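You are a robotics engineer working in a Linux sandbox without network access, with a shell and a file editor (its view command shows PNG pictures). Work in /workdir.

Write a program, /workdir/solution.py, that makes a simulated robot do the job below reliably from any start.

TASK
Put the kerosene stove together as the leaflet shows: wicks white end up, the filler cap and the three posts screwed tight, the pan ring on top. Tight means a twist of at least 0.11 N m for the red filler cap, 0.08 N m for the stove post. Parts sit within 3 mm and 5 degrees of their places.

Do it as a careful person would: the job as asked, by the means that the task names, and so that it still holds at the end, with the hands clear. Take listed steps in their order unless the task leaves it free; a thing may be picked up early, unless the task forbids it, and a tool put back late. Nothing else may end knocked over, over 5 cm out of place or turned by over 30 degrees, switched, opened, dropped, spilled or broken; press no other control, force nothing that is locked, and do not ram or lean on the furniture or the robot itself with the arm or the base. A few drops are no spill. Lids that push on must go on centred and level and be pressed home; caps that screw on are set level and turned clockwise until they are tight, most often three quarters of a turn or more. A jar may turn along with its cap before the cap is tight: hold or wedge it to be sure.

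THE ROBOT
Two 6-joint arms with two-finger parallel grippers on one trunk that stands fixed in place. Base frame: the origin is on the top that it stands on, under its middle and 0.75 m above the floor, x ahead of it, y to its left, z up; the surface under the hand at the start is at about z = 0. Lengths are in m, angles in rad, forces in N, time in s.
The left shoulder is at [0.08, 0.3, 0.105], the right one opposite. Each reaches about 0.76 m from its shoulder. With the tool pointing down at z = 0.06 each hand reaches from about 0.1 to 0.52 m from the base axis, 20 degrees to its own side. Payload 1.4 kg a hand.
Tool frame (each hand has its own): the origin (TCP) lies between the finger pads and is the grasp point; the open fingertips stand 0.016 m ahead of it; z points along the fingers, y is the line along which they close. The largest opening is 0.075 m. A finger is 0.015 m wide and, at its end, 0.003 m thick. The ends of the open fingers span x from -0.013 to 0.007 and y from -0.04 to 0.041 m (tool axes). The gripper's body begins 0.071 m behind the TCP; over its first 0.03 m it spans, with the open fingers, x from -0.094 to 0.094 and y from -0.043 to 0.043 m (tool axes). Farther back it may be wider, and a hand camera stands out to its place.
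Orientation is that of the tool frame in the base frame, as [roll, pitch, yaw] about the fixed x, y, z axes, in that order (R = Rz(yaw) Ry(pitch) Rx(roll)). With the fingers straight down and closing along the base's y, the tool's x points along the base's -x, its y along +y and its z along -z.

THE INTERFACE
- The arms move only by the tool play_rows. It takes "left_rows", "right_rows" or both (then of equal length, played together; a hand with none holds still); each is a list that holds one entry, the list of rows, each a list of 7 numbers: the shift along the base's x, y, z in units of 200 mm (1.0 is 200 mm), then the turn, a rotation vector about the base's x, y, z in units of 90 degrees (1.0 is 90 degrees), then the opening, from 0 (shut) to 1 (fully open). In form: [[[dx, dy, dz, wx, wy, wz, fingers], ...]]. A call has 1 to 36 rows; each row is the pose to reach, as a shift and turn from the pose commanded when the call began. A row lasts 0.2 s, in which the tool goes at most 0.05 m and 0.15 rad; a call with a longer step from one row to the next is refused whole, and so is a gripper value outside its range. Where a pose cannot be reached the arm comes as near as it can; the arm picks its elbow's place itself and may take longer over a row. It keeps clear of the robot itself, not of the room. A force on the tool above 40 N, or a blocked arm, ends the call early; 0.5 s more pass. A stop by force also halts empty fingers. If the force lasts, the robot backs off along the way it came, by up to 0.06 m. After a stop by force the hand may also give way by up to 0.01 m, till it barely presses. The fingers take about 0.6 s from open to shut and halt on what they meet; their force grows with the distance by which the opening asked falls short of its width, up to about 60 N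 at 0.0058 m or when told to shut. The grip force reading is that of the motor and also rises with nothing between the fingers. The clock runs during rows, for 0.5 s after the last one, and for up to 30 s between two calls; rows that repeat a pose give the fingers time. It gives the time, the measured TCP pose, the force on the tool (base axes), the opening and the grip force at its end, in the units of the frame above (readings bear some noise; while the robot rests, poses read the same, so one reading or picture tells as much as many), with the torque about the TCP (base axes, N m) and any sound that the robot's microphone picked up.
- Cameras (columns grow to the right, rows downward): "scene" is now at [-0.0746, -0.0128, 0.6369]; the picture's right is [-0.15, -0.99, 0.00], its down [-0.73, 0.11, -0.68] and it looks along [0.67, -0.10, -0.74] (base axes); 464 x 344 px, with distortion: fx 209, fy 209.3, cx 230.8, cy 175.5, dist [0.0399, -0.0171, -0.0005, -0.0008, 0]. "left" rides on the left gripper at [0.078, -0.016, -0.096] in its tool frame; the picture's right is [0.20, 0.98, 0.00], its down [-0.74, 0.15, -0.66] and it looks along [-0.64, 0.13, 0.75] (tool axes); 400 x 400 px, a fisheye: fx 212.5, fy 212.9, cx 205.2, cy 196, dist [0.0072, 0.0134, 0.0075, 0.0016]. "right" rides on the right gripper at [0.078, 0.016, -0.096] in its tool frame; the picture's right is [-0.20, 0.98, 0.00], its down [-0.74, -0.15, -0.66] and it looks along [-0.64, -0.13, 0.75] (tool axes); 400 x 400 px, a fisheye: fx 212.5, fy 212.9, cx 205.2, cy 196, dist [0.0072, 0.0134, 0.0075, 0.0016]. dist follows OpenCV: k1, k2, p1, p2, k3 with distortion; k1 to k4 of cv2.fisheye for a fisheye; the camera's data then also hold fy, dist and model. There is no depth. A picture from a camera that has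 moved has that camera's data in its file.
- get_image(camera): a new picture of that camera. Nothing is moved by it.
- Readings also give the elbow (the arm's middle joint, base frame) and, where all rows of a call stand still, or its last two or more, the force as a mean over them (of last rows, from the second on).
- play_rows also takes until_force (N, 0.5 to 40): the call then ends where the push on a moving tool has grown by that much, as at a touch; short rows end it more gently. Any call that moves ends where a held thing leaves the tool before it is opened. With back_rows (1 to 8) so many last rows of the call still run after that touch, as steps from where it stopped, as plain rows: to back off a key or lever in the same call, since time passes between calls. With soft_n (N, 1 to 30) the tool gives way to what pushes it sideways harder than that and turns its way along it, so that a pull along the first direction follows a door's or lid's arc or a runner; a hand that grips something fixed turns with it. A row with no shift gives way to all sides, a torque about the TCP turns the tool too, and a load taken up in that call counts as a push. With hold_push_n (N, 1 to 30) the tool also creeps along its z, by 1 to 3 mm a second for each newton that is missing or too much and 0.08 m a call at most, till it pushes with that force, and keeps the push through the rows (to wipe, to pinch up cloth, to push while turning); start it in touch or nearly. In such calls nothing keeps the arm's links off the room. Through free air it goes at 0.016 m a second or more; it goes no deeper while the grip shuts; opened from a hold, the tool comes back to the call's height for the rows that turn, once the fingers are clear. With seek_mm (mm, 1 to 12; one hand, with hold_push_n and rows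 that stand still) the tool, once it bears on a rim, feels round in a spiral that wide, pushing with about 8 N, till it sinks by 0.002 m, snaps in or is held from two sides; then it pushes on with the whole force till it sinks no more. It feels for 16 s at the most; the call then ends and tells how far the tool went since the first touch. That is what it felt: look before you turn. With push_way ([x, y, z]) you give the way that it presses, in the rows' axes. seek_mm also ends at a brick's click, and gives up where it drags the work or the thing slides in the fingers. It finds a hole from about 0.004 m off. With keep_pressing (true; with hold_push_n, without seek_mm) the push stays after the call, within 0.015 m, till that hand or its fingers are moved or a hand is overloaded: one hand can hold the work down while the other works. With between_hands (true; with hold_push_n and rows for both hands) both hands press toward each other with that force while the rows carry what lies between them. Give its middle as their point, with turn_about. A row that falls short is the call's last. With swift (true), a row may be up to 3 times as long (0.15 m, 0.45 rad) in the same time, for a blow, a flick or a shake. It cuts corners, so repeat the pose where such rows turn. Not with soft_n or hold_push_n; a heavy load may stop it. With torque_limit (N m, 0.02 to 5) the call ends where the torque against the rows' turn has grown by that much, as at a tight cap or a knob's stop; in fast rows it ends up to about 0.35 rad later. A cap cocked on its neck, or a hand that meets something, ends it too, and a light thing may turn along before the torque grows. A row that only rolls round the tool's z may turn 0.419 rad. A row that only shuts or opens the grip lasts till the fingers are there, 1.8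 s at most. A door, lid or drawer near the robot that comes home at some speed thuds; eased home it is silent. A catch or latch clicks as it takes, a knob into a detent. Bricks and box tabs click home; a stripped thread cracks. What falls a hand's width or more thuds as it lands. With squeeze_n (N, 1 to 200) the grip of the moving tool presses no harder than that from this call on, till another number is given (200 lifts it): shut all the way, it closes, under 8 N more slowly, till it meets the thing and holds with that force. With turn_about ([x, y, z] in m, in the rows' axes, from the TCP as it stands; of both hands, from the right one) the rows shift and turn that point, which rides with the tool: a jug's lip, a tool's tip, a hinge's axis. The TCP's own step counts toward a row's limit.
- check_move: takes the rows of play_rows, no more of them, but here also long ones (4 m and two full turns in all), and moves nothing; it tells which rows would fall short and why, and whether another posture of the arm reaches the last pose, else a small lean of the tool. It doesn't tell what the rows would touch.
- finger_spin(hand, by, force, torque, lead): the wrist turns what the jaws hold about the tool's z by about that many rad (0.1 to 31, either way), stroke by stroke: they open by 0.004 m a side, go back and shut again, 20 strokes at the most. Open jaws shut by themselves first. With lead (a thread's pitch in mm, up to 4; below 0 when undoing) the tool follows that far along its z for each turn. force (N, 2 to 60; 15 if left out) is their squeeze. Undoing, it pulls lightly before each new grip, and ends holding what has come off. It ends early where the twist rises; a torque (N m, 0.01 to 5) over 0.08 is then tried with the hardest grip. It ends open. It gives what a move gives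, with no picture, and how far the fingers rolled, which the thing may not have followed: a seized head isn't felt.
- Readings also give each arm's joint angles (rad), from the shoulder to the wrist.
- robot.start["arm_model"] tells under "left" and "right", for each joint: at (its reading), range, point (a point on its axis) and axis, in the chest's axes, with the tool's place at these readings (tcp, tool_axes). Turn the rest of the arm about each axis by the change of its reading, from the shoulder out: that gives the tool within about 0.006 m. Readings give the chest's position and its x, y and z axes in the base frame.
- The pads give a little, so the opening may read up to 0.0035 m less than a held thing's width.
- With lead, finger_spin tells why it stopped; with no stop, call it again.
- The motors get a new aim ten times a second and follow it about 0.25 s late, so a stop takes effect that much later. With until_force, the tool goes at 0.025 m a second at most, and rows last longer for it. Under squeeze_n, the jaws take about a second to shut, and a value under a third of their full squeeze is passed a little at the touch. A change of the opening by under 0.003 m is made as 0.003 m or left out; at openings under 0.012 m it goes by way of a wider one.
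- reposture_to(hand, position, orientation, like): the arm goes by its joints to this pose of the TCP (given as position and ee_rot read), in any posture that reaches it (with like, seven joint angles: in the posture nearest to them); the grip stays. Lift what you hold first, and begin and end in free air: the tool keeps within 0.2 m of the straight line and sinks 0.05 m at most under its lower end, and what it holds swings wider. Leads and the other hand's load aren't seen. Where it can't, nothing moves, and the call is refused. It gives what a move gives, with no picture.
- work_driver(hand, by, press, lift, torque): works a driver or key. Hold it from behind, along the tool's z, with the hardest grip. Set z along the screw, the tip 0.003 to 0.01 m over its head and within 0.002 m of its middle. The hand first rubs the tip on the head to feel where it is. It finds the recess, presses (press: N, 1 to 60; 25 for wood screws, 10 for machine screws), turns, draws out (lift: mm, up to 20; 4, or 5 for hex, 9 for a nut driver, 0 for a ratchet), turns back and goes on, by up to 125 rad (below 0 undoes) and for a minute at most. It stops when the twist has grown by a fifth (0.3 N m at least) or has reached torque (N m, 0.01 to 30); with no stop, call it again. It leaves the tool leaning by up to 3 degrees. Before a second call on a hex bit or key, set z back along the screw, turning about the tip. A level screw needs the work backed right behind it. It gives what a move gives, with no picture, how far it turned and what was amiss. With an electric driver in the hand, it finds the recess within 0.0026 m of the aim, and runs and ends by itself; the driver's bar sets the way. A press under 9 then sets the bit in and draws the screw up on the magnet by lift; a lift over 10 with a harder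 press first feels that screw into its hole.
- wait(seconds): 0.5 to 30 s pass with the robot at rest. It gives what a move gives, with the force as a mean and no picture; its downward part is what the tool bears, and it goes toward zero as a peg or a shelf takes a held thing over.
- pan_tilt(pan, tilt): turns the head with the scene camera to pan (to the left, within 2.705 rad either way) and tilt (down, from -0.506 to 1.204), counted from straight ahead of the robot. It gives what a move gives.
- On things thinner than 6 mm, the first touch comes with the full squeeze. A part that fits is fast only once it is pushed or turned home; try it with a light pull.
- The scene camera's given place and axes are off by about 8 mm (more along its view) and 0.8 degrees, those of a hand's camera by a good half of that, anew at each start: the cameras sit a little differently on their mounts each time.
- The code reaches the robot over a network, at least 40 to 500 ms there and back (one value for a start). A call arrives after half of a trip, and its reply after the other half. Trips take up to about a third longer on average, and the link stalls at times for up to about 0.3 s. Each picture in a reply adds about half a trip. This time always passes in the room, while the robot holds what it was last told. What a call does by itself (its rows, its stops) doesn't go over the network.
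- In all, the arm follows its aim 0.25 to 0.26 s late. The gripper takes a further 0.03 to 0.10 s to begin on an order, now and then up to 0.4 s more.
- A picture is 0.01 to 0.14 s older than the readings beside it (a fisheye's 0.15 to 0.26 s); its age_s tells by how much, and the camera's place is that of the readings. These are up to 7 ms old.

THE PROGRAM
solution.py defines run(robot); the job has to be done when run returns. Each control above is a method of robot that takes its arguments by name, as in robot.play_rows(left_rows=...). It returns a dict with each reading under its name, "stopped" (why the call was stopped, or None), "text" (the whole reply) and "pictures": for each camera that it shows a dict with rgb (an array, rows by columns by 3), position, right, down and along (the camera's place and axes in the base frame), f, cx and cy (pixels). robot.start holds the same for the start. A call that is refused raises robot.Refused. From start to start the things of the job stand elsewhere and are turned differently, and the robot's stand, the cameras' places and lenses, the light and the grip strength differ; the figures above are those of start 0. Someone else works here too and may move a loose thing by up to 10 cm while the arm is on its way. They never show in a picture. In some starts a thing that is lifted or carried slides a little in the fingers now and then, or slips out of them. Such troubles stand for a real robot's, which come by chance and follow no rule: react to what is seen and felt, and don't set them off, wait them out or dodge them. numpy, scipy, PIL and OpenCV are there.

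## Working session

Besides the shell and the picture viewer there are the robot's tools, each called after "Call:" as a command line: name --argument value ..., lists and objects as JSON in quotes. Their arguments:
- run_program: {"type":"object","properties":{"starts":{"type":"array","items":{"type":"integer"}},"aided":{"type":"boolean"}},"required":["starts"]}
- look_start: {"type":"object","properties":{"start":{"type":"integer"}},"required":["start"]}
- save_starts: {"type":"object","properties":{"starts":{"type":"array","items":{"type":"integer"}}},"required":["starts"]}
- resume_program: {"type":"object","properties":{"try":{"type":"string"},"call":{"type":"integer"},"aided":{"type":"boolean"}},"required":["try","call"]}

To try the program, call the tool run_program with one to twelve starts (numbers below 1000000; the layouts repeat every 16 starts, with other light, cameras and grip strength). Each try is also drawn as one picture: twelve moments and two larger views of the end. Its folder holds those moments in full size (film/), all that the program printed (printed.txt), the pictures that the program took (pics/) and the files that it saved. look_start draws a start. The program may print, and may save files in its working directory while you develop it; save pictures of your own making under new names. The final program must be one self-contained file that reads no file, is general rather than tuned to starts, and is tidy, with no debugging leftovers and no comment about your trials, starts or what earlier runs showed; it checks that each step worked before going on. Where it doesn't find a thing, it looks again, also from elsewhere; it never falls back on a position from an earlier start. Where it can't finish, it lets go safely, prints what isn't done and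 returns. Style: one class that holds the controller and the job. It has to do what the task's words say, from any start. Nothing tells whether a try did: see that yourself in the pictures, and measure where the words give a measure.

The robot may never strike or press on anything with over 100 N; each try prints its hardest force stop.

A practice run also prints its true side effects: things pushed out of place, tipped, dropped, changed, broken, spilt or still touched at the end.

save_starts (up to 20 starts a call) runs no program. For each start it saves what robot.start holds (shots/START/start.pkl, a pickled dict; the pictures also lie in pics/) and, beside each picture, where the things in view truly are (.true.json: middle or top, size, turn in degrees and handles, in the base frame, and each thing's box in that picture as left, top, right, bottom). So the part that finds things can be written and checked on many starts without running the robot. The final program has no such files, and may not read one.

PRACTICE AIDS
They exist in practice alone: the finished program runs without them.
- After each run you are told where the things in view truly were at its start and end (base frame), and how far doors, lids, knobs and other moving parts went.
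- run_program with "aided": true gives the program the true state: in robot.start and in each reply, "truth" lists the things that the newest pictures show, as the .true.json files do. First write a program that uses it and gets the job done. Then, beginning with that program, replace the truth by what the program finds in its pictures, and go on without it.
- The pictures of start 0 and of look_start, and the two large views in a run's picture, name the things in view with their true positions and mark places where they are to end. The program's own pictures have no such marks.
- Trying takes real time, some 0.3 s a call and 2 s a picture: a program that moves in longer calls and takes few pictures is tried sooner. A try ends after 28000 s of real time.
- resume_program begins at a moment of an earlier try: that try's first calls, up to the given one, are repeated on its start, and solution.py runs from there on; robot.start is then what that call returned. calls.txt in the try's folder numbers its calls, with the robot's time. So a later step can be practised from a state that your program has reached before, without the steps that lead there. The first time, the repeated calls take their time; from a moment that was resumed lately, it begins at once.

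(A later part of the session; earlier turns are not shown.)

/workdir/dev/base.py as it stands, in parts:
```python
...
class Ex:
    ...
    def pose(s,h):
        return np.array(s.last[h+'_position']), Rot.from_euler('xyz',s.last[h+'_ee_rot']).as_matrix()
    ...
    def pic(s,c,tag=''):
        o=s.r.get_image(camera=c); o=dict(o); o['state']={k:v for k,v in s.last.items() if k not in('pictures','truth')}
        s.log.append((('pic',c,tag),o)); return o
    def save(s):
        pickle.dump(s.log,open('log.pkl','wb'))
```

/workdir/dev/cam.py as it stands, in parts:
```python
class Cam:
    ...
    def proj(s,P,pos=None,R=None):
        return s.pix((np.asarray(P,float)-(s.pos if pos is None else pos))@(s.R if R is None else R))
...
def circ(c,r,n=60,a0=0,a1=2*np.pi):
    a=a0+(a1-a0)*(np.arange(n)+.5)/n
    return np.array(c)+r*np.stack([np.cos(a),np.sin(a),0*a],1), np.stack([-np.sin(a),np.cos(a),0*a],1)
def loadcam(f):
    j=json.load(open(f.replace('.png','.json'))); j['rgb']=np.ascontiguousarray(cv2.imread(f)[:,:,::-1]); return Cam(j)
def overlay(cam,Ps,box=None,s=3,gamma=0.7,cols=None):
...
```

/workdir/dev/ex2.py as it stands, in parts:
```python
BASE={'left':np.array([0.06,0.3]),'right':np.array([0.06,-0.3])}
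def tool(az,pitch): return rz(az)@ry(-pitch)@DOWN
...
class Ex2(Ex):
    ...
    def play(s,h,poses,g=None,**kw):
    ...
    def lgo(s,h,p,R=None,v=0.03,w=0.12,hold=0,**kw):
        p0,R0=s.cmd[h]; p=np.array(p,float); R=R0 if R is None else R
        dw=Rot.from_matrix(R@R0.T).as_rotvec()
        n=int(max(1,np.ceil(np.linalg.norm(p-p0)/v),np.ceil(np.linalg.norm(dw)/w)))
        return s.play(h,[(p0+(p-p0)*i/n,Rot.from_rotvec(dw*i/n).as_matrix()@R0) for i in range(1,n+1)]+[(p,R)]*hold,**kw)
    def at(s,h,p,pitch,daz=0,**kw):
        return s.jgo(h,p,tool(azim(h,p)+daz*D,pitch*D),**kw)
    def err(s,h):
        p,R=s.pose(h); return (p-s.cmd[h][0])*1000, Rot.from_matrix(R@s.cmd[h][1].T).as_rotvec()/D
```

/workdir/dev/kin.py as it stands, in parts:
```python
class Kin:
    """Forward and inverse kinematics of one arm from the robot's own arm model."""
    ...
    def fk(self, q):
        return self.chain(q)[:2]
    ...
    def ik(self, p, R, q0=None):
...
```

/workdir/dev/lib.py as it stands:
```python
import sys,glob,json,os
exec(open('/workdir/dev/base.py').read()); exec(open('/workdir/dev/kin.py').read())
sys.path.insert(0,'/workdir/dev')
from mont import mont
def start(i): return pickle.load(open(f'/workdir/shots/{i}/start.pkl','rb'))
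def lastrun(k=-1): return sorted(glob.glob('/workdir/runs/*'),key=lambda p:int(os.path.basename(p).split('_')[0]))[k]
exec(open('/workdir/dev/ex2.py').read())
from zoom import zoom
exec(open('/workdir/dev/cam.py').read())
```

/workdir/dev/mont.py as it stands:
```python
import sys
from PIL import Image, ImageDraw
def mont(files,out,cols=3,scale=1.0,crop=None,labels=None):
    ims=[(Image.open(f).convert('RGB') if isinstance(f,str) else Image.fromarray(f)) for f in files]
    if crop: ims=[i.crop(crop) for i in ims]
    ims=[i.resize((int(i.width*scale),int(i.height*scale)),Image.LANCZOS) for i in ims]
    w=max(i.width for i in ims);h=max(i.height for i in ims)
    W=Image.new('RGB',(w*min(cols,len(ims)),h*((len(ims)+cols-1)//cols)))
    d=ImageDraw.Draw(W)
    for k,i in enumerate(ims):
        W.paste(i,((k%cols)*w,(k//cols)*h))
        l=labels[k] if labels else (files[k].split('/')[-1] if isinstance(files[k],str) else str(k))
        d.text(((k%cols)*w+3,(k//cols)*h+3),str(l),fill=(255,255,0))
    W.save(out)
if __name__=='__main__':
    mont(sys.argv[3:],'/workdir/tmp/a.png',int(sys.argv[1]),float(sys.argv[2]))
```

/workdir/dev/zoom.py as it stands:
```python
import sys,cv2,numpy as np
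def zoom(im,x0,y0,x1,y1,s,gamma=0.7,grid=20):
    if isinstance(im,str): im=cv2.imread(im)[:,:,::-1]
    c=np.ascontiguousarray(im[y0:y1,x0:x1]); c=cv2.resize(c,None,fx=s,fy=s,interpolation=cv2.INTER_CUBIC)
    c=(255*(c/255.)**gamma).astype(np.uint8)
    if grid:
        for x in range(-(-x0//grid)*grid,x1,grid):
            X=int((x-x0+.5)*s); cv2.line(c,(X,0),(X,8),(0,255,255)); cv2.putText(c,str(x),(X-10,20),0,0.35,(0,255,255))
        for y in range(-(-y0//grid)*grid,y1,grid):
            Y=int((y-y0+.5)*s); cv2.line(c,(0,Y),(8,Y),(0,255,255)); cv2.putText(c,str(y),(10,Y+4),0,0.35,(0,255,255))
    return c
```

```bash
cd /workdir; cat > dev/edge.py <<'E'
def prep(cam):
    if not hasattr(cam,'im'): cam.im=cv2.GaussianBlur(cam.rgb.astype(np.float32),(0,0),0.6)
    return cam.im
def find_edges(cam,P,T,reach,pol=None):
    uv=cam.proj(P); t=cam.proj(P+1e-4*T)-uv; t/=np.linalg.norm(t,axis=1,keepdims=True)+1e-12
    n=np.stack([-t[:,1],t[:,0]],1); o=np.arange(-reach-1,reach+1.01,0.25)
    prof=0
    for a in (-1,0,1):
        g=(uv[:,None]+n[:,None]*o[None,:,None]+a*t[:,None]).astype(np.float32)
        prof=prof+cv2.remap(prep(cam),g[...,0],g[...,1],cv2.INTER_CUBIC,borderMode=cv2.BORDER_REPLICATE)/3
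    d=(prof[:,4:]-prof[:,:-4]); m=np.linalg.norm(d,axis=2); o=o[2:-2]
    if pol is not None: m=m*(np.sign(d.sum(2))==pol)
    pk=(m[:,1:-1]>=m[:,:-2])&(m[:,1:-1]>m[:,2:])
    sc=m[:,1:-1]*pk*np.exp(-0.5*(o[1:-1]/reach*1.3)**2); i=sc.argmax(1)+1; k=np.arange(len(P))
    a,b,c=m[k,i-1],m[k,i],m[k,i+1]; off=o[i]+0.25*0.5*(a-c)/np.minimum(a-2*b+c,-1e-6)
    ok=(sc.max(1)>8)&(uv>3).all(1)&(uv<np.array(cam.rgb.shape[1::-1])-4).all(1)
    if cam.fish: ok&=np.linalg.norm(uv-cam.c,axis=1)<228
    return uv+n*off[:,None],n,ok
def cyl_side(cam,c,r,z0,z1,side,n=12,r1=None):
    d=np.array(c[:2])-cam.pos[:2]; L=np.linalg.norm(d); d/=L; p=np.array([-d[1],d[0]])*side
    t=(np.arange(n)+.5)/n; rr=r+((r1 or r)-r)*t; s=np.minimum(rr/L,0.99)
    xy=np.array(c[:2])+rr[:,None]*(p*np.sqrt(1-s*s)[:,None]-d*s[:,None])
    return np.c_[xy,z0+(z1-z0)*t],np.tile([0,0,1.],(n,1))
FING={'left':[[(150,150),(153,160),(133,290),(215,275),(252,280),(255,190),(262,171),(275,185),(340,285),(300,340),(250,400),(125,400),(55,250)]]}
def fingermask(h):
    m=np.zeros((400,400),np.uint8); p=np.array(FING['left'][0])
    if h=='right': p=np.c_[410-p[:,0],p[:,1]+8]
    cv2.fillPoly(m,[p.astype(np.int32)],1); return cv2.dilate(m,np.ones((15,15)))>0
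E
echo "exec(open('/workdir/dev/edge.py').read())" >> dev/lib.py
cat > dev/g2.py <<'E'
exec(open('dev/lib.py').read())
from scipy.optimize import least_squares
P='runs/003_start1/pics/'
init=pickle.load(open('tmp/g1.pkl','rb')); init.pop('083_right'); init.pop('007_left')
cams={k:loadcam(P+k+'.png') for k in init}
for k,c in cams.items(): c.pos,c.R=init[k]; c.pos=c.pos-[0,0,0.002]
G=dict(rt=.115,zt=.060,rf=.068,zf=.111,rob=.0585,rot=.056,zr=.116,rit=.0535,rib=.050,rbb=.025,rbt=.0225,zb=.119,Rh=.0365,rh=.0058,Rn=.095,rn=.012,rni=.009,zn=.083,Rs=.09,rs=.009,zs=.075,rp=.008,rw=.005)
names=list(G); C=np.array([.32,0,0])
def model(g,cam):
    M={}; Z=lambda z:C+[0,0,z]; d=cam.pos-C; a=np.arctan2(d[1],d[0])
    M['t']=circ(Z(g['zt']),g['rt'],60,a-2.2,a+2.2); M['f']=circ(Z(g['zf']),g['rf'],60)
    M['rob']=circ(Z(g['zf']),g['rob'],20,a-.8,a+.8); M['rot']=circ(Z(g['zr']),g['rot'],20,a-.8,a+.8)
    M['rit']=circ(Z(g['zr']),g['rit'],30,a+1.2,a+2*np.pi-1.2); M['rib']=circ(Z(g['zf']),g['rib'],30,a+1.2,a+2*np.pi-1.2)
    M['bb']=circ(Z(g['zf']),g['rbb'],16,a-1.2,a+1.2); M['bt']=circ(Z(g['zb']),g['rbt'],16,a-1.2,a+1.2)
    for i in range(6): M['h%d'%i]=circ(Z(g['zf'])+g['Rh']*np.array([np.cos(i*60*D),np.sin(i*60*D),0]),g['rh'],10)
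    M['n']=circ(Z(g['zn'])-[g['Rn'],0,0],g['rn'],16); M['ni']=circ(Z(g['zn'])-[g['Rn'],0,0],g['rni'],16)
    M['s']=circ(Z(g['zs'])+g['Rs']*np.array([np.cos(120*D),np.sin(120*D),0]),g['rs'],16)
    for i in range(3):
        for sd in (-1,1): M['p%d%d'%(i,sd)]=cyl_side(cam,[.487,.08-.08*i],g['rp'],.015,.14,sd,10)
    for i in range(4):
        for sd in (-1,1): M['w%d%d'%(i,sd)]=cyl_side(cam,[.26,.17+.042*i],g['rw'],.062,.09,sd,4)
    M['cap']=circ([.365,.185,.025],.015,16)
    M['ring']=circ([.44,-.275,.012],.1,24)
    M.pop('ring')
    return np.vstack([m[0] for m in M.values()]),np.vstack([m[1] for m in M.values()]),np.concatenate([[k]*len(m[0]) for k,m in M.items()])
FM=fingermask('left')
x=np.array([G[n] for n in names]); x0=x.copy()
for it,reach in enumerate([4,3,3,2,2,1.5,1.5]):
    g=dict(zip(names,x)); O={}
    for k,c in cams.items():
        Pp,T,lab=model(g,c); uv,n,ok=find_edges(c,Pp,T,reach)
        u=np.clip(uv.astype(int),0,399); ok&=~FM[u[:,1],u[:,0]]; O[k]=(uv,n,ok,c.pos.copy(),c.R.copy(),lab)
    def res(y):
        g=dict(zip(names,y)); r=[(y[:len(x)]-x0)*100]
        for i,(k,c) in enumerate(cams.items()):
            uv,n,ok,p0,R0,_=O[k]; e=y[len(x)+6*i:len(x)+6*i+6]; c.pos=p0; Pp=model(g,c)[0]; c.pos=p0+e[:3]; c.R=cv2.Rodrigues(e[3:])[0]@R0
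            r.append(((c.proj(Pp)-uv)*n).sum(1)[ok])
        return np.concatenate(r)
    S=least_squares(res,np.r_[x,np.zeros(6*len(cams))],loss='cauchy',f_scale=0.5,x_scale=0.01,max_nfev=12); r=res(S.x); x=S.x[:len(x)]
    print(it,len(r),np.median(np.abs(r)))
print({n:round(float(v)*1000,1) for n,v in zip(names,x)})
for k,c in cams.items(): print(k,((c.pos-c.pos0)*1000).round(1),(Rot.from_matrix(c.R@c.R0.T).as_rotvec()/D).round(2))
g=dict(zip(names,x))
mont([overlay(cams[k],[model(g,cams[k])[0]],(0,0,400,260),2.4) for k in ('011_left','014_left','023_left','082_left')],'tmp/a.png',2)
pickle.dump({k:(c.pos,c.R) for k,c in cams.items()},open('tmp/g2.pkl','wb'))
E
time python3 dev/g2.py
```

```text
0 1688 0.309164217765129
1 1689 0.16347789713560779
2 1853 0.14349779203862428
3 1839 0.13613408863776305
4 1837 0.13280146547664973
5 1827 0.1301737665652358
6 1827 0.13315200380716746
{'rt': 118.9, 'zt': 64.9, 'rf': 67.9, 'zf': 108.9, 'rob': 58.2, 'rot': 55.9, 'zr': 115.7, 'rit': 52.7, 'rib': 50.4, 'rbb': 24.4, 'rbt': 21.4, 'zb': 117.8, 'Rh': 36.5, 'rh': 5.6, 'Rn': 96.9, 'rn': 11.5, 'rni': 8.7, 'zn': 81.0, 'Rs': 90.0, 'rs': 10.0, 'zs': 72.6, 'rp': 7.9, 'rw': 4.9}
011_left [-1.1 -0.2  4.4] [0.27 0.86 0.91]
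014_left [-0.6 -1.4  3.6] [0.58 0.69 1.  ]
009_left [-1.4  0.3  4.3] [0.2  0.88 0.84]
018_left [-2.5 -0.9  4.3] [0.53 0.65 0.67]
023_left [-1.1 -2.   6.3] [-0.32  0.36  0.91]
082_left [-4.   4.3  4.2] [0.16 1.03 0.51]
real	0m12.554s
user	0m16.746s
sys	0m0.084s
```

View /workdir/tmp/a.png

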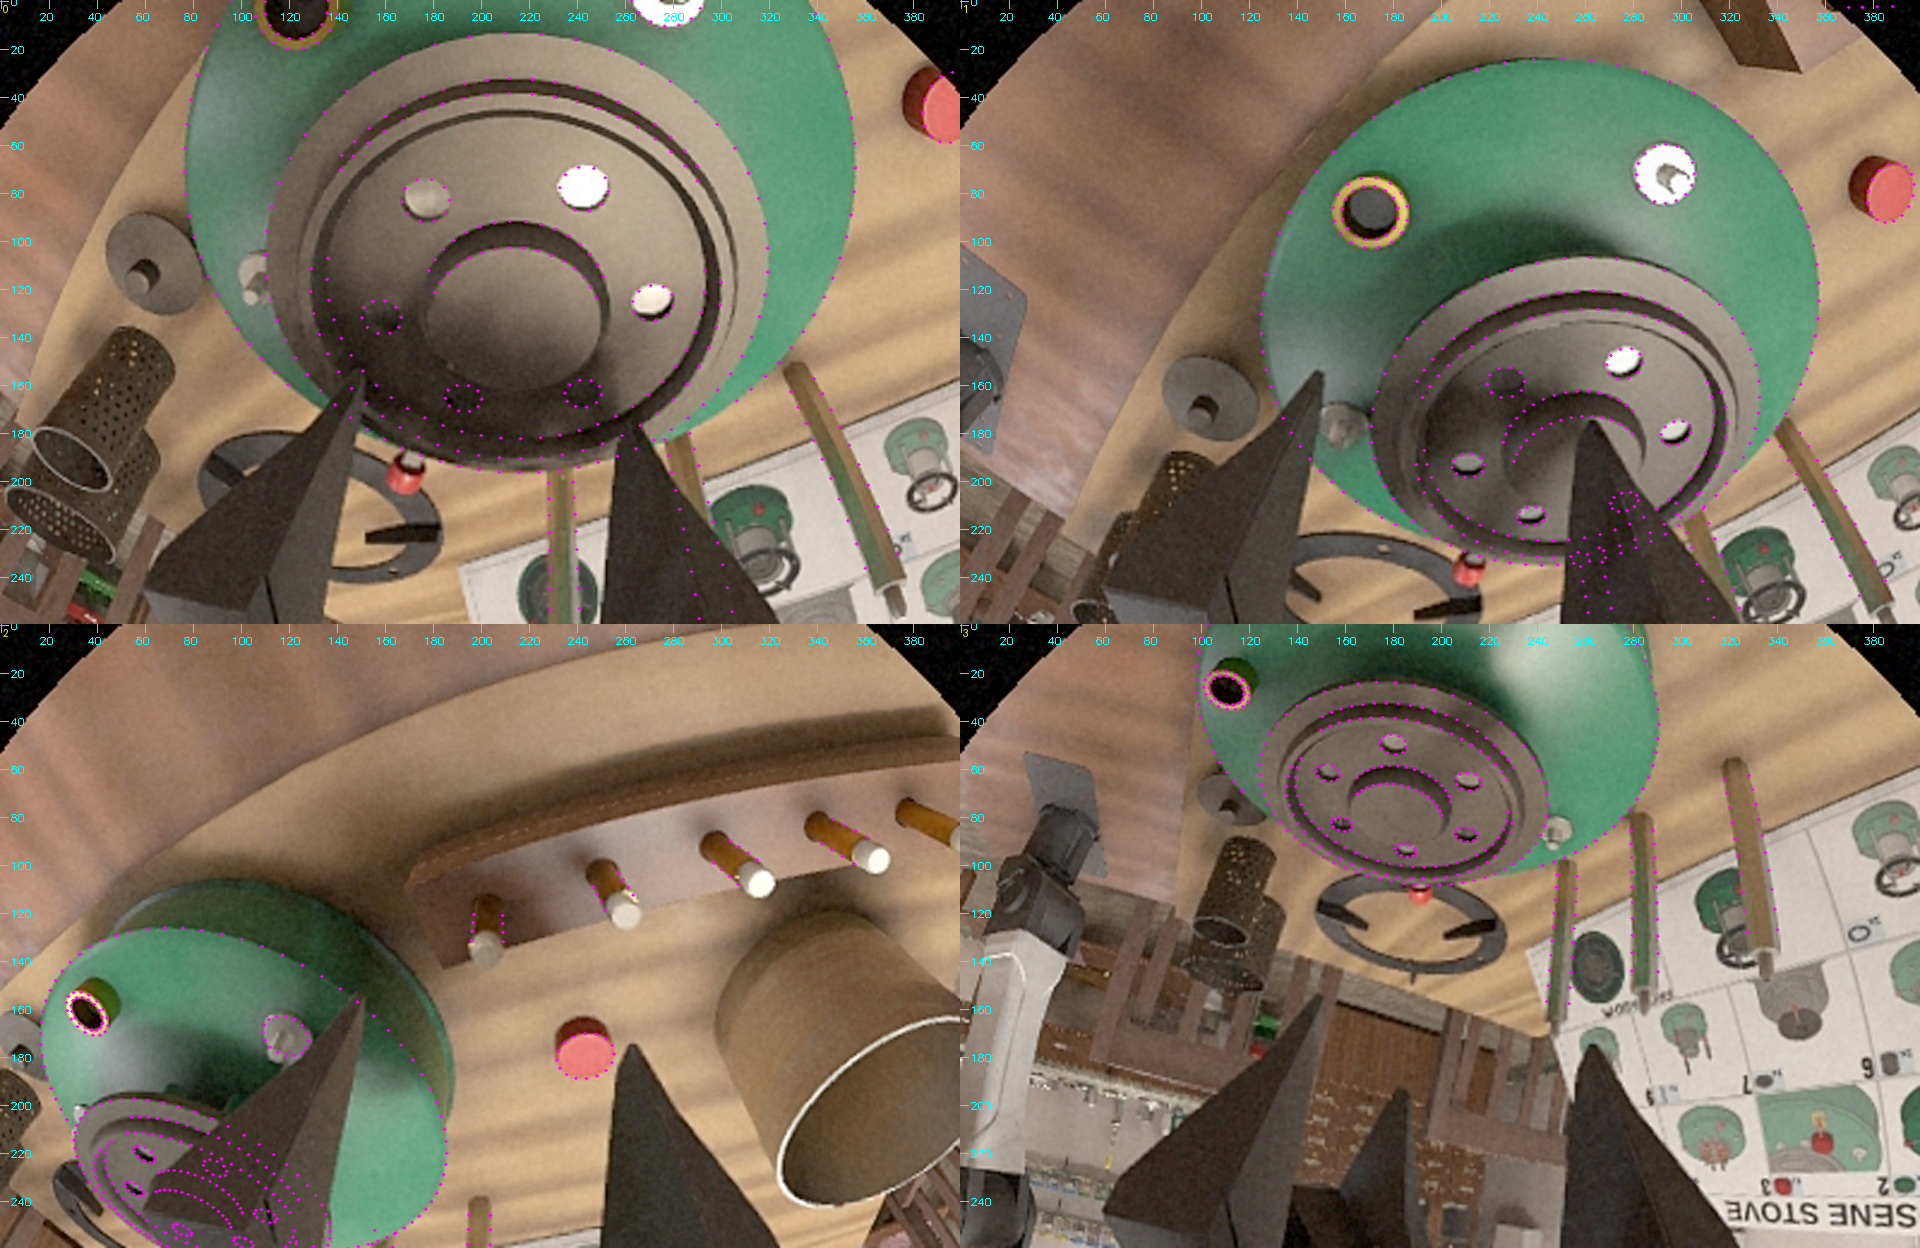

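```bash
cd /workdir
python3 - <<'E'
exec(open('dev/lib.py').read())
s=start(1); K={h:Kin(s,h) for h in BASE}
log=pickle.load(open('runs/003_start1/log.pkl','rb'))
prev={}
for tag,o in log:
    if tag[0]=='play' and tag[1]=='left':
        h=tag[1]; k=K[h]; q=np.array(o[h+'_joint angles'])[k.use]; qc=k.ik(*tag[2],q)[0]
        if h in prev: print(h[0],((qc-prev[h])*1000).round().astype(int),((qc-q)*1000).round().astype(int))
        prev[h]=qc
E
```

```text
l [ 269 -142    0 -120   -3  -17] [  0 -20   7 -11   5 -14]
l [ 409  222 -217   83    0    0] [  2  15 -19  18   9 -10]
l [ 157  222 -177   42    0    0] [  2  34 -50  31   7  -7]
l [  0  93 -73  68   0   0] [  2  26 -44  29   7  -7]
l [ 123 -153  210   30    0    0] [  3 -15 -10  19  -5   0]
l [  69   -8  225 -129    0    0] [  14   60   46    5 -103   10]
l [ -62 -297  154  -31    0    0] [ -8 -11  19   9 -16   9]
l [-197 -270  294  -24    0    0] [  0  -4   2 -10 -10   9]
l [-231  123   31   21    0    0] [ -3   8  16  11 -10   7]
l [-299 -360  317 -306    0    0] [ -3 -13  16 -18  -9   3]
l [ 125  492 -544  226    0    0] [  8  18 -31  23  -3   5]
l [ -51  218   86 -130    0  309] [-11  11  10  -7  -5  11]
l [  26 -178 -177  189   57   21] [  9 -11 -28  19  12  14]
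l [  77   21 -222 -246  -57 -330] [  6  10 -25 -12  -9 -14]
l [  87  224 -231    7    0    0] [  8  21 -31   3  -5  -9]
l [ -59  208 -351   38  356  381] [ -3  30 -33  23  18  20]
l [ -27 -373  374  104 -356 -381] [ -8 -22  20  10 -16 -19]
l [-432 -334  527   69    0    0] [ -5 -13  11  12 -12  -9]
l [ 589   63 -175 -130 -396 -521] [  1  18 -18 -17 -22 -24]
```

```bash
cd /workdir; cat > dev/e3.py <<'E'
def run(robot):
    e=Ex2(robot)
    L,R='left','right'
    e.lgo(L,[0.398,0.294,0.18],tool(0,15*D)); e.lgo(R,[0.398,-0.294,0.18],tool(0,15*D))
    for h,sg in ((L,1),(R,-1)):
        e.at(h,[0.36,0.18*sg,0.22],25)
        p=np.array([0.34,-0.0*sg,0.19]); e.at(h,p,25,hold=3)
        K=e.K[h]; q0=K.ik(*e.cmd[h],e.q(h))[0]
        seq=list(range(0,13))+list(range(11,-13,-1))+list(range(-11,1))
        for j,k in enumerate(seq):
            q=q0+k*0.005*np.array([1,1,-1,1,1,1])
            e.play(h,[K.fk(q)])
            e.log.append((('step',h,k),dict(qc=q,q=K.ik(*e.pose(h),q)[0],F=e.last[h+'_ft_force'],M=e.last[h+'_moment'])))
            if j%4==0: e.pic(h,('step',k))
        for amp in (0.05,0.03):
          for rep in range(3):
            q=q0+np.random.randn(6)*0.02
            e.play(h,[K.fk(q+amp*(1-i/10)*(-1)**i*np.array([.3,1,-1,.6,.6,.6])*(1 if i<10 else 0)) for i in range(11) for _ in range(1+(rep>0)*1)])
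            print('dither',amp,rep,((q-K.ik(*e.pose(h),q)[0])*1000).round(1),*e.err(h))
            e.pic(h,('dither',rep))
        for p,pit,daz in (([0.30,0.04*sg,0.2],20,30),([0.30,0.04*sg,0.2],20,-30),([0.38,0.0,0.22],35,-40),([0.38,0.0,0.22],35,40),([0.42,0.0,0.22],40,0),([0.3,0.1*sg,0.16],10,-30*sg),([0.25,0.0,0.16],10,30*sg),([0.33,0.0,0.28],35,0)):
            if e.at(h,p,pit,daz,hold=1) is not None: e.pic(h,('pose',))
        e.at(h,[0.36,0.3*sg,0.22],25)
    e.save()
E
cat dev/base.py dev/kin.py dev/ex2.py dev/e3.py > solution.py
```

```text
(no output)
```

Call:
run_program --starts '[2,3,5]'

```text
start 2: the program ran to its end; ended at 202 s after 188 calls; force stops 0; side effects: none; picture: runs/004_start2/film.png
truly, at the start (base frame, m): stove tank middle [0.32, 0.0, 0.064], turned -90.0 degrees; wick tube middle [0.26, 0.17, 0.066], turned -90.0 degrees; wick tube middle [0.26, 0.212, 0.066], turned -90.0 degrees; wick tube middle [0.26, 0.38, 0.066], turned -90.0 degrees; wick tube middle [0.26, 0.254, 0.066], turned -90.0 degrees; wick tube middle [0.26, 0.296, 0.066], turned -90.0 degrees; wide pierced sleeve middle [0.27, -0.355, 0.052], turned 0.0 degrees; wick tube middle [0.26, 0.338, 0.066], turned -90.0 degrees; narrow pierced sleeve middle [0.255, -0.245, 0.052], turned 0.0 degrees; black pan ring middle [0.44, -0.275, 0.02], turned -90.0 degrees; heat shield middle [0.385, 0.32, 0.056], turned 0.0 degrees; flame spreader middle [0.23, -0.165, 0.022], turned 0.0 degrees; red filler cap middle [0.365, 0.185, 0.017], turned 0.0 degrees; stove post middle [0.487, 0.08, 0.085], turned -90.0 degrees; stove post middle [0.487, 0.0, 0.085], turned -90.0 degrees; stove post middle [0.487, -0.08, 0.085], turned -90.0 degrees
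truly, at the end (base frame, m): stove tank middle [0.32, 0.0, 0.064], turned -90.0 degrees; wick tube middle [0.26, 0.17, 0.066], turned -90.0 degrees; wick tube middle [0.26, 0.212, 0.066], turned -90.0 degrees; wick tube middle [0.26, 0.38, 0.066], turned -90.0 degrees; wick tube middle [0.26, 0.254, 0.066], turned -90.0 degrees; wick tube middle [0.26, 0.296, 0.066], turned -90.0 degrees; wide pierced sleeve middle [0.27, -0.355, 0.052], turned 0.0 degrees; wick tube middle [0.26, 0.338, 0.066], turned -90.0 degrees; narrow pierced sleeve middle [0.255, -0.245, 0.052], turned 0.0 degrees; black pan ring middle [0.44, -0.275, 0.02], turned -90.0 degrees; heat shield middle [0.385, 0.32, 0.056], turned 0.0 degrees; flame spreader middle [0.23, -0.165, 0.022], turned 0.0 degrees; red filler cap middle [0.365, 0.185, 0.017], turned 0.0 degrees; stove post middle [0.487, 0.08, 0.085], turned -90.0 degrees; stove post middle [0.487, 0.0, 0.085], turned -90.0 degrees; stove post middle [0.487, -0.08, 0.085], turned -90.0 degrees
dither 0.05 0 [ 2.7 -1.6  1.  15.9  4.2  4. ] [ 3.1693 -2.6617  0.4621] [-0.7465 -0.4865 -0.1498]
dither 0.05 1 [-0.9 -1.6 -8.   1.  -3.3  0.5] [-0.4868  0.8138 -2.974 ] [0.4796 0.2162 0.0089]
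dither 0.05 2 [ -1.2  -5.7 -10.2   1.8  -0.4  -0.5] [-0.9344  0.3308 -5.2472] [ 0.5948  0.5452 -0.0347]
dither 0.03 0 [ -1.5 -26.6  12.7   8.7   8.1  -3.7] [ 2.742  -6.0557 -6.1438] [-0.1331  0.576  -0.0839]
dither 0.03 1 [ 1.9 -6.  -5.1 -0.5 -3.3 -1.9] [ 0.5224  1.2911 -3.9154] [0.5816 0.3499 0.2817]
dither 0.03 2 [-3.  -0.  -8.9  6.1 -2.6 -3. ] [-0.7273 -0.5965 -2.3529] [0.1639 0.0701 0.045 ]
dither 0.05 0 [-0.1 -4.1  1.7  2.4 -6.6 -3.8] [ 1.4516  0.2649 -0.9589] [-0.1769 -0.1835 -0.3497]
dither 0.05 1 [ -1.2  -0.3 -11.7   1.6  -0.6  -1.7] [-1.4437 -0.7902 -3.5597] [-0.4236  0.4171 -0.0306]
dither 0.05 2 [-0.9 -8.8 -0.3 -3.2 -2.2  0.9] [-0.0231 -0.0854 -3.6157] [-0.5967  0.4031  0.0488]
dither 0.03 0 [  3.5  -0.5   3.5 -11.2  -8.2   9.7] [ 0.9063 -3.7058  0.1864] [-0.7985 -0.1457  0.1113]
dither 0.03 1 [ -1.  -10.5  -0.9  -3.6  -4.4   2.5] [ 0.0507 -0.5857 -4.4961] [-0.8166  0.3975  0.1005]
dither 0.03 2 [ 2.5 -1.2  3.1 -5.1 -3.  -1.4] [ 0.6622 -1.4109  0.1713] [-0.2222  0.0341 -0.2894]

start 3: the program ran to its end; ended at 271 s after 188 calls; force stops 0; side effects: none; picture: runs/004_start3/film.png
truly, at the start (base frame, m): stove tank middle [0.32, 0.0, 0.064], turned -90.0 degrees; wick tube middle [0.26, 0.17, 0.066], turned -90.0 degrees; wick tube middle [0.26, 0.212, 0.066], turned -90.0 degrees; wick tube middle [0.26, 0.38, 0.066], turned -90.0 degrees; wick tube middle [0.26, 0.254, 0.066], turned -90.0 degrees; wick tube middle [0.26, 0.296, 0.066], turned -90.0 degrees; wide pierced sleeve middle [0.27, -0.355, 0.052], turned 0.0 degrees; wick tube middle [0.26, 0.338, 0.066], turned -90.0 degrees; narrow pierced sleeve middle [0.255, -0.245, 0.052], turned 0.0 degrees; black pan ring middle [0.44, -0.275, 0.02], turned -90.0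 degrees; heat shield middle [0.385, 0.32, 0.056], turned 0.0 degrees; flame spreader middle [0.23, -0.165, 0.022], turned 0.0 degrees; red filler cap middle [0.365, 0.185, 0.017], turned 0.0 degrees; stove post middle [0.487, 0.08, 0.085], turned -90.0 degrees; stove post middle [0.487, 0.0, 0.085], turned -90.0 degrees; stove post middle [0.487, -0.08, 0.085], turned -90.0 degrees
truly, at the end (base frame, m): stove tank middle [0.32, 0.0, 0.064], turned -90.0 degrees; wick tube middle [0.26, 0.17, 0.066], turned -90.0 degrees; wick tube middle [0.26, 0.212, 0.066], turned -90.0 degrees; wick tube middle [0.26, 0.38, 0.066], turned -90.0 degrees; wick tube middle [0.26, 0.254, 0.066], turned -90.0 degrees; wick tube middle [0.26, 0.296, 0.066], turned -90.0 degrees; wide pierced sleeve middle [0.27, -0.355, 0.052], turned 0.0 degrees; wick tube middle [0.26, 0.338, 0.066], turned -90.0 degrees; narrow pierced sleeve middle [0.255, -0.245, 0.052], turned 0.0 degrees; black pan ring middle [0.44, -0.275, 0.02], turned -90.0 degrees; heat shield middle [0.385, 0.32, 0.056], turned 0.0 degrees; flame spreader middle [0.23, -0.165, 0.022], turned 0.0 degrees; red filler cap middle [0.365, 0.185, 0.017], turned 0.0 degrees; stove post middle [0.487, 0.08, 0.085], turned -90.0 degrees; stove post middle [0.487, 0.0, 0.085], turned -90.0 degrees; stove post middle [0.487, -0.08, 0.085], turned -90.0 degrees
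dither 0.05 0 [ -0.6 -12.   -0.2   6.7   3.6   4.9] [ 1.2713 -2.3536 -4.2958] [ 0.1911  0.2651 -0.3771]
dither 0.05 1 [-1.4 -1.4 -6.   5.3 -1.8  0.5] [ 0.0688 -0.4621 -2.0282] [ 0.1588  0.0042 -0.0693]
dither 0.05 2 [-0.2 -0.3 -8.2  2.2  0.2  2.6] [-0.6126  0.708  -2.4296] [ 0.3085  0.2131 -0.1548]
dither 0.03 0 [ -6.9 -17.8  -7.3  15.3 -15.9   1.2] [ 2.4635 -2.7442 -8.2947] [ 1.0024 -0.253  -0.1204]
dither 0.03 1 [ 0.9  1.6 -0.2 -3.3  3.5 -2.7] [-0.8911  0.51    0.3347] [-0.0861  0.2568  0.0909]
dither 0.03 2 [-2.  -5.4 -9.  -2.4 -5.1  1.3] [-1.0677  1.1296 -5.1466] [ 0.8909  0.4759 -0.053 ]
dither 0.05 0 [  1.8 -14.1  -7.4  11.4   1.4  -0.8] [ 2.4276  1.8818 -6.9503] [-0.3535  0.4612 -0.1081]
dither 0.05 1 [ -5.5   1.3 -11.9   7.4  -3.5  -5.7] [-1.6012  1.0095 -2.6375] [-0.1676  0.0843 -0.07  ]
dither 0.05 2 [ -4.3   3.9 -18.2   3.   -3.8  -4.8] [-2.7786 -0.9835 -3.8443] [-0.5292  0.3876 -0.0972]
dither 0.03 0 [  2.2 -16.6  -1.5   8.4  -9.9   6.8] [ 4.3419  0.5492 -6.415 ] [-0.8643 -0.1357 -0.0316]
dither 0.03 1 [ 0.8 -5.9 -1.2 -4.   4.6  2. ] [-0.7546 -0.2944 -2.8158] [-0.332   0.5766  0.163 ]
dither 0.03 2 [ -2.6   1.3 -10.1  -2.1  -7.1  -6.3] [-1.5531 -1.4643 -2.7903] [-0.5931  0.2815 -0.3629]

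start 5: the program ran to its end; ended at 193 s after 188 calls; force stops 0; side effects: none; picture: runs/004_start5/film.png
truly, at the start (base frame, m): stove tank middle [0.32, 0.0, 0.064], turned -90.0 degrees; wick tube middle [0.26, 0.17, 0.066], turned -90.0 degrees; wick tube middle [0.26, 0.212, 0.066], turned -90.0 degrees; wick tube middle [0.26, 0.38, 0.066], turned -90.0 degrees; wick tube middle [0.26, 0.254, 0.066], turned -90.0 degrees; wick tube middle [0.26, 0.296, 0.066], turned -90.0 degrees; wide pierced sleeve middle [0.27, -0.355, 0.052], turned 0.0 degrees; wick tube middle [0.26, 0.338, 0.066], turned -90.0 degrees; narrow pierced sleeve middle [0.255, -0.245, 0.052], turned 0.0 degrees; black pan ring middle [0.44, -0.275, 0.02], turned -90.0 degrees; heat shield middle [0.385, 0.32, 0.056], turned 0.0 degrees; flame spreader middle [0.23, -0.165, 0.022], turned 0.0 degrees; red filler cap middle [0.365, 0.185, 0.017], turned 0.0 degrees; stove post middle [0.487, 0.08, 0.085], turned -90.0 degrees; stove post middle [0.487, 0.0, 0.085], turned -90.0 degrees; stove post middle [0.487, -0.08, 0.085], turned -90.0 degrees
truly, at the end (base frame, m): stove tank middle [0.32, 0.0, 0.064], turned -90.0 degrees; wick tube middle [0.26, 0.17, 0.066], turned -90.0 degrees; wick tube middle [0.26, 0.212, 0.066], turned -90.0 degrees; wick tube middle [0.26, 0.38, 0.066], turned -90.0 degrees; wick tube middle [0.26, 0.254, 0.066], turned -90.0 degrees; wick tube middle [0.26, 0.296, 0.066], turned -90.0 degrees; wide pierced sleeve middle [0.27, -0.355, 0.052], turned 0.0 degrees; wick tube middle [0.26, 0.338, 0.066], turned -90.0 degrees; narrow pierced sleeve middle [0.255, -0.245, 0.052], turned 0.0 degrees; black pan ring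 middle [0.44, -0.275, 0.02], turned -90.0 degrees; heat shield middle [0.385, 0.32, 0.056], turned 0.0 degrees; flame spreader middle [0.23, -0.165, 0.022], turned 0.0 degrees; red filler cap middle [0.365, 0.185, 0.017], turned 0.0 degrees; stove post middle [0.487, 0.08, 0.085], turned -90.0 degrees; stove post middle [0.487, 0.0, 0.085], turned -90.0 degrees; stove post middle [0.487, -0.08, 0.085], turned -90.0 degrees
dither 0.05 0 [ 2.6  0.8 -6.2  3.3  5.1 -5.9] [-0.2624  0.2397 -1.3904] [-0.1855  0.3789  0.3416]
dither 0.05 1 [ 1.5 -2.4 -6.9  2.9  0.1  1.1] [ 0.3556  0.5803 -2.8004] [0.2905 0.2189 0.0269]
dither 0.05 2 [-0.6  4.2 -7.2  4.  -4.5 -1.7] [-0.0668  0.7142 -0.2863] [ 0.0731 -0.1645  0.1835]
dither 0.03 0 [-6.6  8.6 -1.3  0.5 -2.5  4. ] [-2.2014 -0.7431  2.984 ] [-0.1559 -0.479  -0.5134]
dither 0.03 1 [-2.6 -4.9 -9.9  0.1 -3.1 -3.2] [-1.2065  0.2474 -4.9663] [0.6468 0.5412 0.0964]
dither 0.03 2 [ -0.2  -7.9 -11.    1.3  -1.2   0.2] [-0.596   0.7985 -6.2553] [0.7764 0.6413 0.0034]
dither 0.05 0 [ 1.8 -6.  -5.9 -5.8 -4.1  1.9] [-0.1584 -2.4089 -4.616 ] [-0.9132  0.5065 -0.1122]
dither 0.05 1 [ 1.2 -1.6 -6.3  4.7 -2.3 -0.6] [ 0.7429 -0.4805 -2.2464] [-0.2085  0.0552 -0.1559]
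dither 0.05 2 [-0.5 -6.9 -7.7  0.1 -1.4  0.3] [-0.3287 -0.4271 -5.0942] [-0.6696  0.5015  0.0069]
dither 0.03 0 [ -3.9  15.6  -4.7   9.2 -11.2  -4.3] [0.0736 0.0285 5.3432] [ 0.5293 -1.1288 -0.2756]
dither 0.03 1 [ 0.  -5.4 -6.5 -0.3  1.2  5.7] [-0.4519 -0.5747 -4.0809] [-0.5634  0.4336  0.3233]
dither 0.03 2 [ -0.6  -2.8 -11.6   4.6   3.1   3.5] [-0.8002  0.0482 -4.3922] [-0.3637  0.4439  0.2904]
```

```bash
cd /workdir; ls runs; python3 - <<'E'
exec(open('dev/lib.py').read())
log=pickle.load(open(lastrun(-3)+'/log.pkl','rb'))
q0=None
for tag,o in log:
    if tag[0]=='step' and tag[1]=='left':
        if q0 is None: q0=o['qc']
        if tag[2]%2==0: print('%3d'%tag[2],((o['q']-q0)*1000).round(1),o['F'],o['M'])
E
grep dither $(ls -d runs/* | tail -3 | head -1)/printed.txt
```

```text
002_start1
003_start1
004_start2
004_start3
004_start5
  0 [ -5.7 -16.7  10.3  20.6  -8.7   4.2] [-3.8, 3.9, -3.5] [0.02, 0.09, -0.03]
  2 [-2.1 -2.7 -2.3 19.3 -7.7  2. ] [-3.4, 4.4, -4.1] [-0.02, 0.02, -0.02]
  4 [12.9  5.8 -7.6 19.2  7.7  4.8] [-4.2, 4.8, -3.9] [-0.04, 0.01, -0.08]
  6 [ 24.2  13.2 -15.3  21.7  17.3  15.1] [-3.4, 6.2, -4.2] [-0.05, 0.01, -0.08]
  8 [ 30.5  22.2 -25.7  25.3  23.8  25.4] [-1.4, 2.8, -2.2] [-0.05, -0.01, -0.07]
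 10 [ 38.6  31.4 -32.5  33.2  29.3  32.1] [-2.8, 4.8, -4.3] [-0.04, -0.01, -0.05]
 12 [ 51.6  39.8 -38.2  41.5  45.7  50.7] [-3.3, 5.2, -4.5] [-0.06, 0.0, -0.1]
 10 [ 48.8  42.2 -42.5  45.2  43.3  50. ] [-3.0, 3.9, -2.5] [-0.07, 0.03, 0.02]
  8 [ 46.1  40.6 -41.   43.4  43.5  50.2] [-2.2, 2.1, -1.1] [0.02, 0.01, 0.02]
  6 [ 39.2  41.4 -43.5  45.8  41.7  41.1] [1.7, -3.1, 2.1] [0.05, 0.03, 0.09]
  4 [ 27.8  38.7 -33.7  39.3  37.6  31.5] [2.2, -3.3, 2.0] [0.05, -0.02, 0.08]
  2 [ 16.5  39.4 -29.4  33.8  24.9  24.8] [3.8, -5.9, 3.6] [0.1, 0.0, 0.07]
  0 [ 11.2  29.2 -17.8  22.2  19.3  13.3] [3.7, -4.2, 3.3] [0.05, 0.06, 0.09]
 -2 [ 0.9 22.5 -7.8  7.7 10.3  8.4] [3.6, -5.9, 3.5] [0.06, 0.01, 0.03]
 -4 [-8.9 12.   2.5  0.8 -0.7 -5.1] [4.1, -3.7, 2.6] [0.08, 0.0, 0.08]
 -6 [-24.6   5.6   3.   -3.1 -14.7 -17.5] [3.5, -4.9, 4.1] [0.07, 0.02, 0.06]
 -8 [-28.3 -11.   22.5 -19.9 -16.9 -21.7] [2.8, -3.1, 2.3] [0.04, 0.03, 0.08]
-10 [-39.4 -16.6  26.5 -24.8 -28.7 -35.2] [2.3, -3.9, 2.8] [0.08, 0.06, 0.04]
-12 [-52.8 -32.2  44.1 -40.2 -41.6 -47.8] [3.5, -4.8, 3.5] [0.07, 0.07, 0.08]
-10 [-53.5 -29.7  40.6 -40.1 -42.9 -50.2] [1.0, -1.7, 1.0] [0.06, -0.03, 0.05]
 -8 [-47.9 -31.8  43.2 -41.8 -40.2 -48.8] [1.7, -0.1, 0.5] [0.01, 0.01, -0.05]
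 -6 [-42.7 -30.9  41.3 -40.8 -39.6 -47.7] [0.6, 2.0, -2.2] [-0.04, 0.02, -0.05]
 -4 [-30.3 -29.9  38.4 -39.2 -35.6 -35.7] [-3.4, 3.5, -3.2] [-0.07, 0.0, -0.1]
 -2 [-17.1 -27.9  28.  -27.4 -23.8 -20.4] [-3.6, 4.2, -4.4] [-0.08, -0.03, -0.06]
  0 [ -8.6 -17.5  19.2 -19.2 -14.9 -12.9] [-2.7, 4.4, -3.5] [-0.04, -0.04, -0.06]
dither 0.05 0 [ 2.7 -1.6  1.  15.9  4.2  4. ] [ 3.1693 -2.6617  0.4621] [-0.7465 -0.4865 -0.1498]
dither 0.05 1 [-0.9 -1.6 -8.   1.  -3.3  0.5] [-0.4868  0.8138 -2.974 ] [0.4796 0.2162 0.0089]
dither 0.05 2 [ -1.2  -5.7 -10.2   1.8  -0.4  -0.5] [-0.9344  0.3308 -5.2472] [ 0.5948  0.5452 -0.0347]
dither 0.03 0 [ -1.5 -26.6  12.7   8.7   8.1  -3.7] [ 2.742  -6.0557 -6.1438] [-0.1331  0.576  -0.0839]
dither 0.03 1 [ 1.9 -6.  -5.1 -0.5 -3.3 -1.9] [ 0.5224  1.2911 -3.9154] [0.5816 0.3499 0.2817]
dither 0.03 2 [-3.  -0.  -8.9  6.1 -2.6 -3. ] [-0.7273 -0.5965 -2.3529] [0.1639 0.0701 0.045 ]
dither 0.05 0 [-0.1 -4.1  1.7  2.4 -6.6 -3.8] [ 1.4516  0.2649 -0.9589] [-0.1769 -0.1835 -0.3497]
dither 0.05 1 [ -1.2  -0.3 -11.7   1.6  -0.6  -1.7] [-1.4437 -0.7902 -3.5597] [-0.4236  0.4171 -0.0306]
dither 0.05 2 [-0.9 -8.8 -0.3 -3.2 -2.2  0.9] [-0.0231 -0.0854 -3.6157] [-0.5967  0.4031  0.0488]
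dither 0.03 0 [  3.5  -0.5   3.5 -11.2  -8.2   9.7] [ 0.9063 -3.7058  0.1864] [-0.7985 -0.1457  0.1113]
dither 0.03 1 [ -1.  -10.5  -0.9  -3.6  -4.4   2.5] [ 0.0507 -0.5857 -4.4961] [-0.8166  0.3975  0.1005]
dither 0.03 2 [ 2.5 -1.2  3.1 -5.1 -3.  -1.4] [ 0.6622 -1.4109  0.1713] [-0.2222  0.0341 -0.2894]
```

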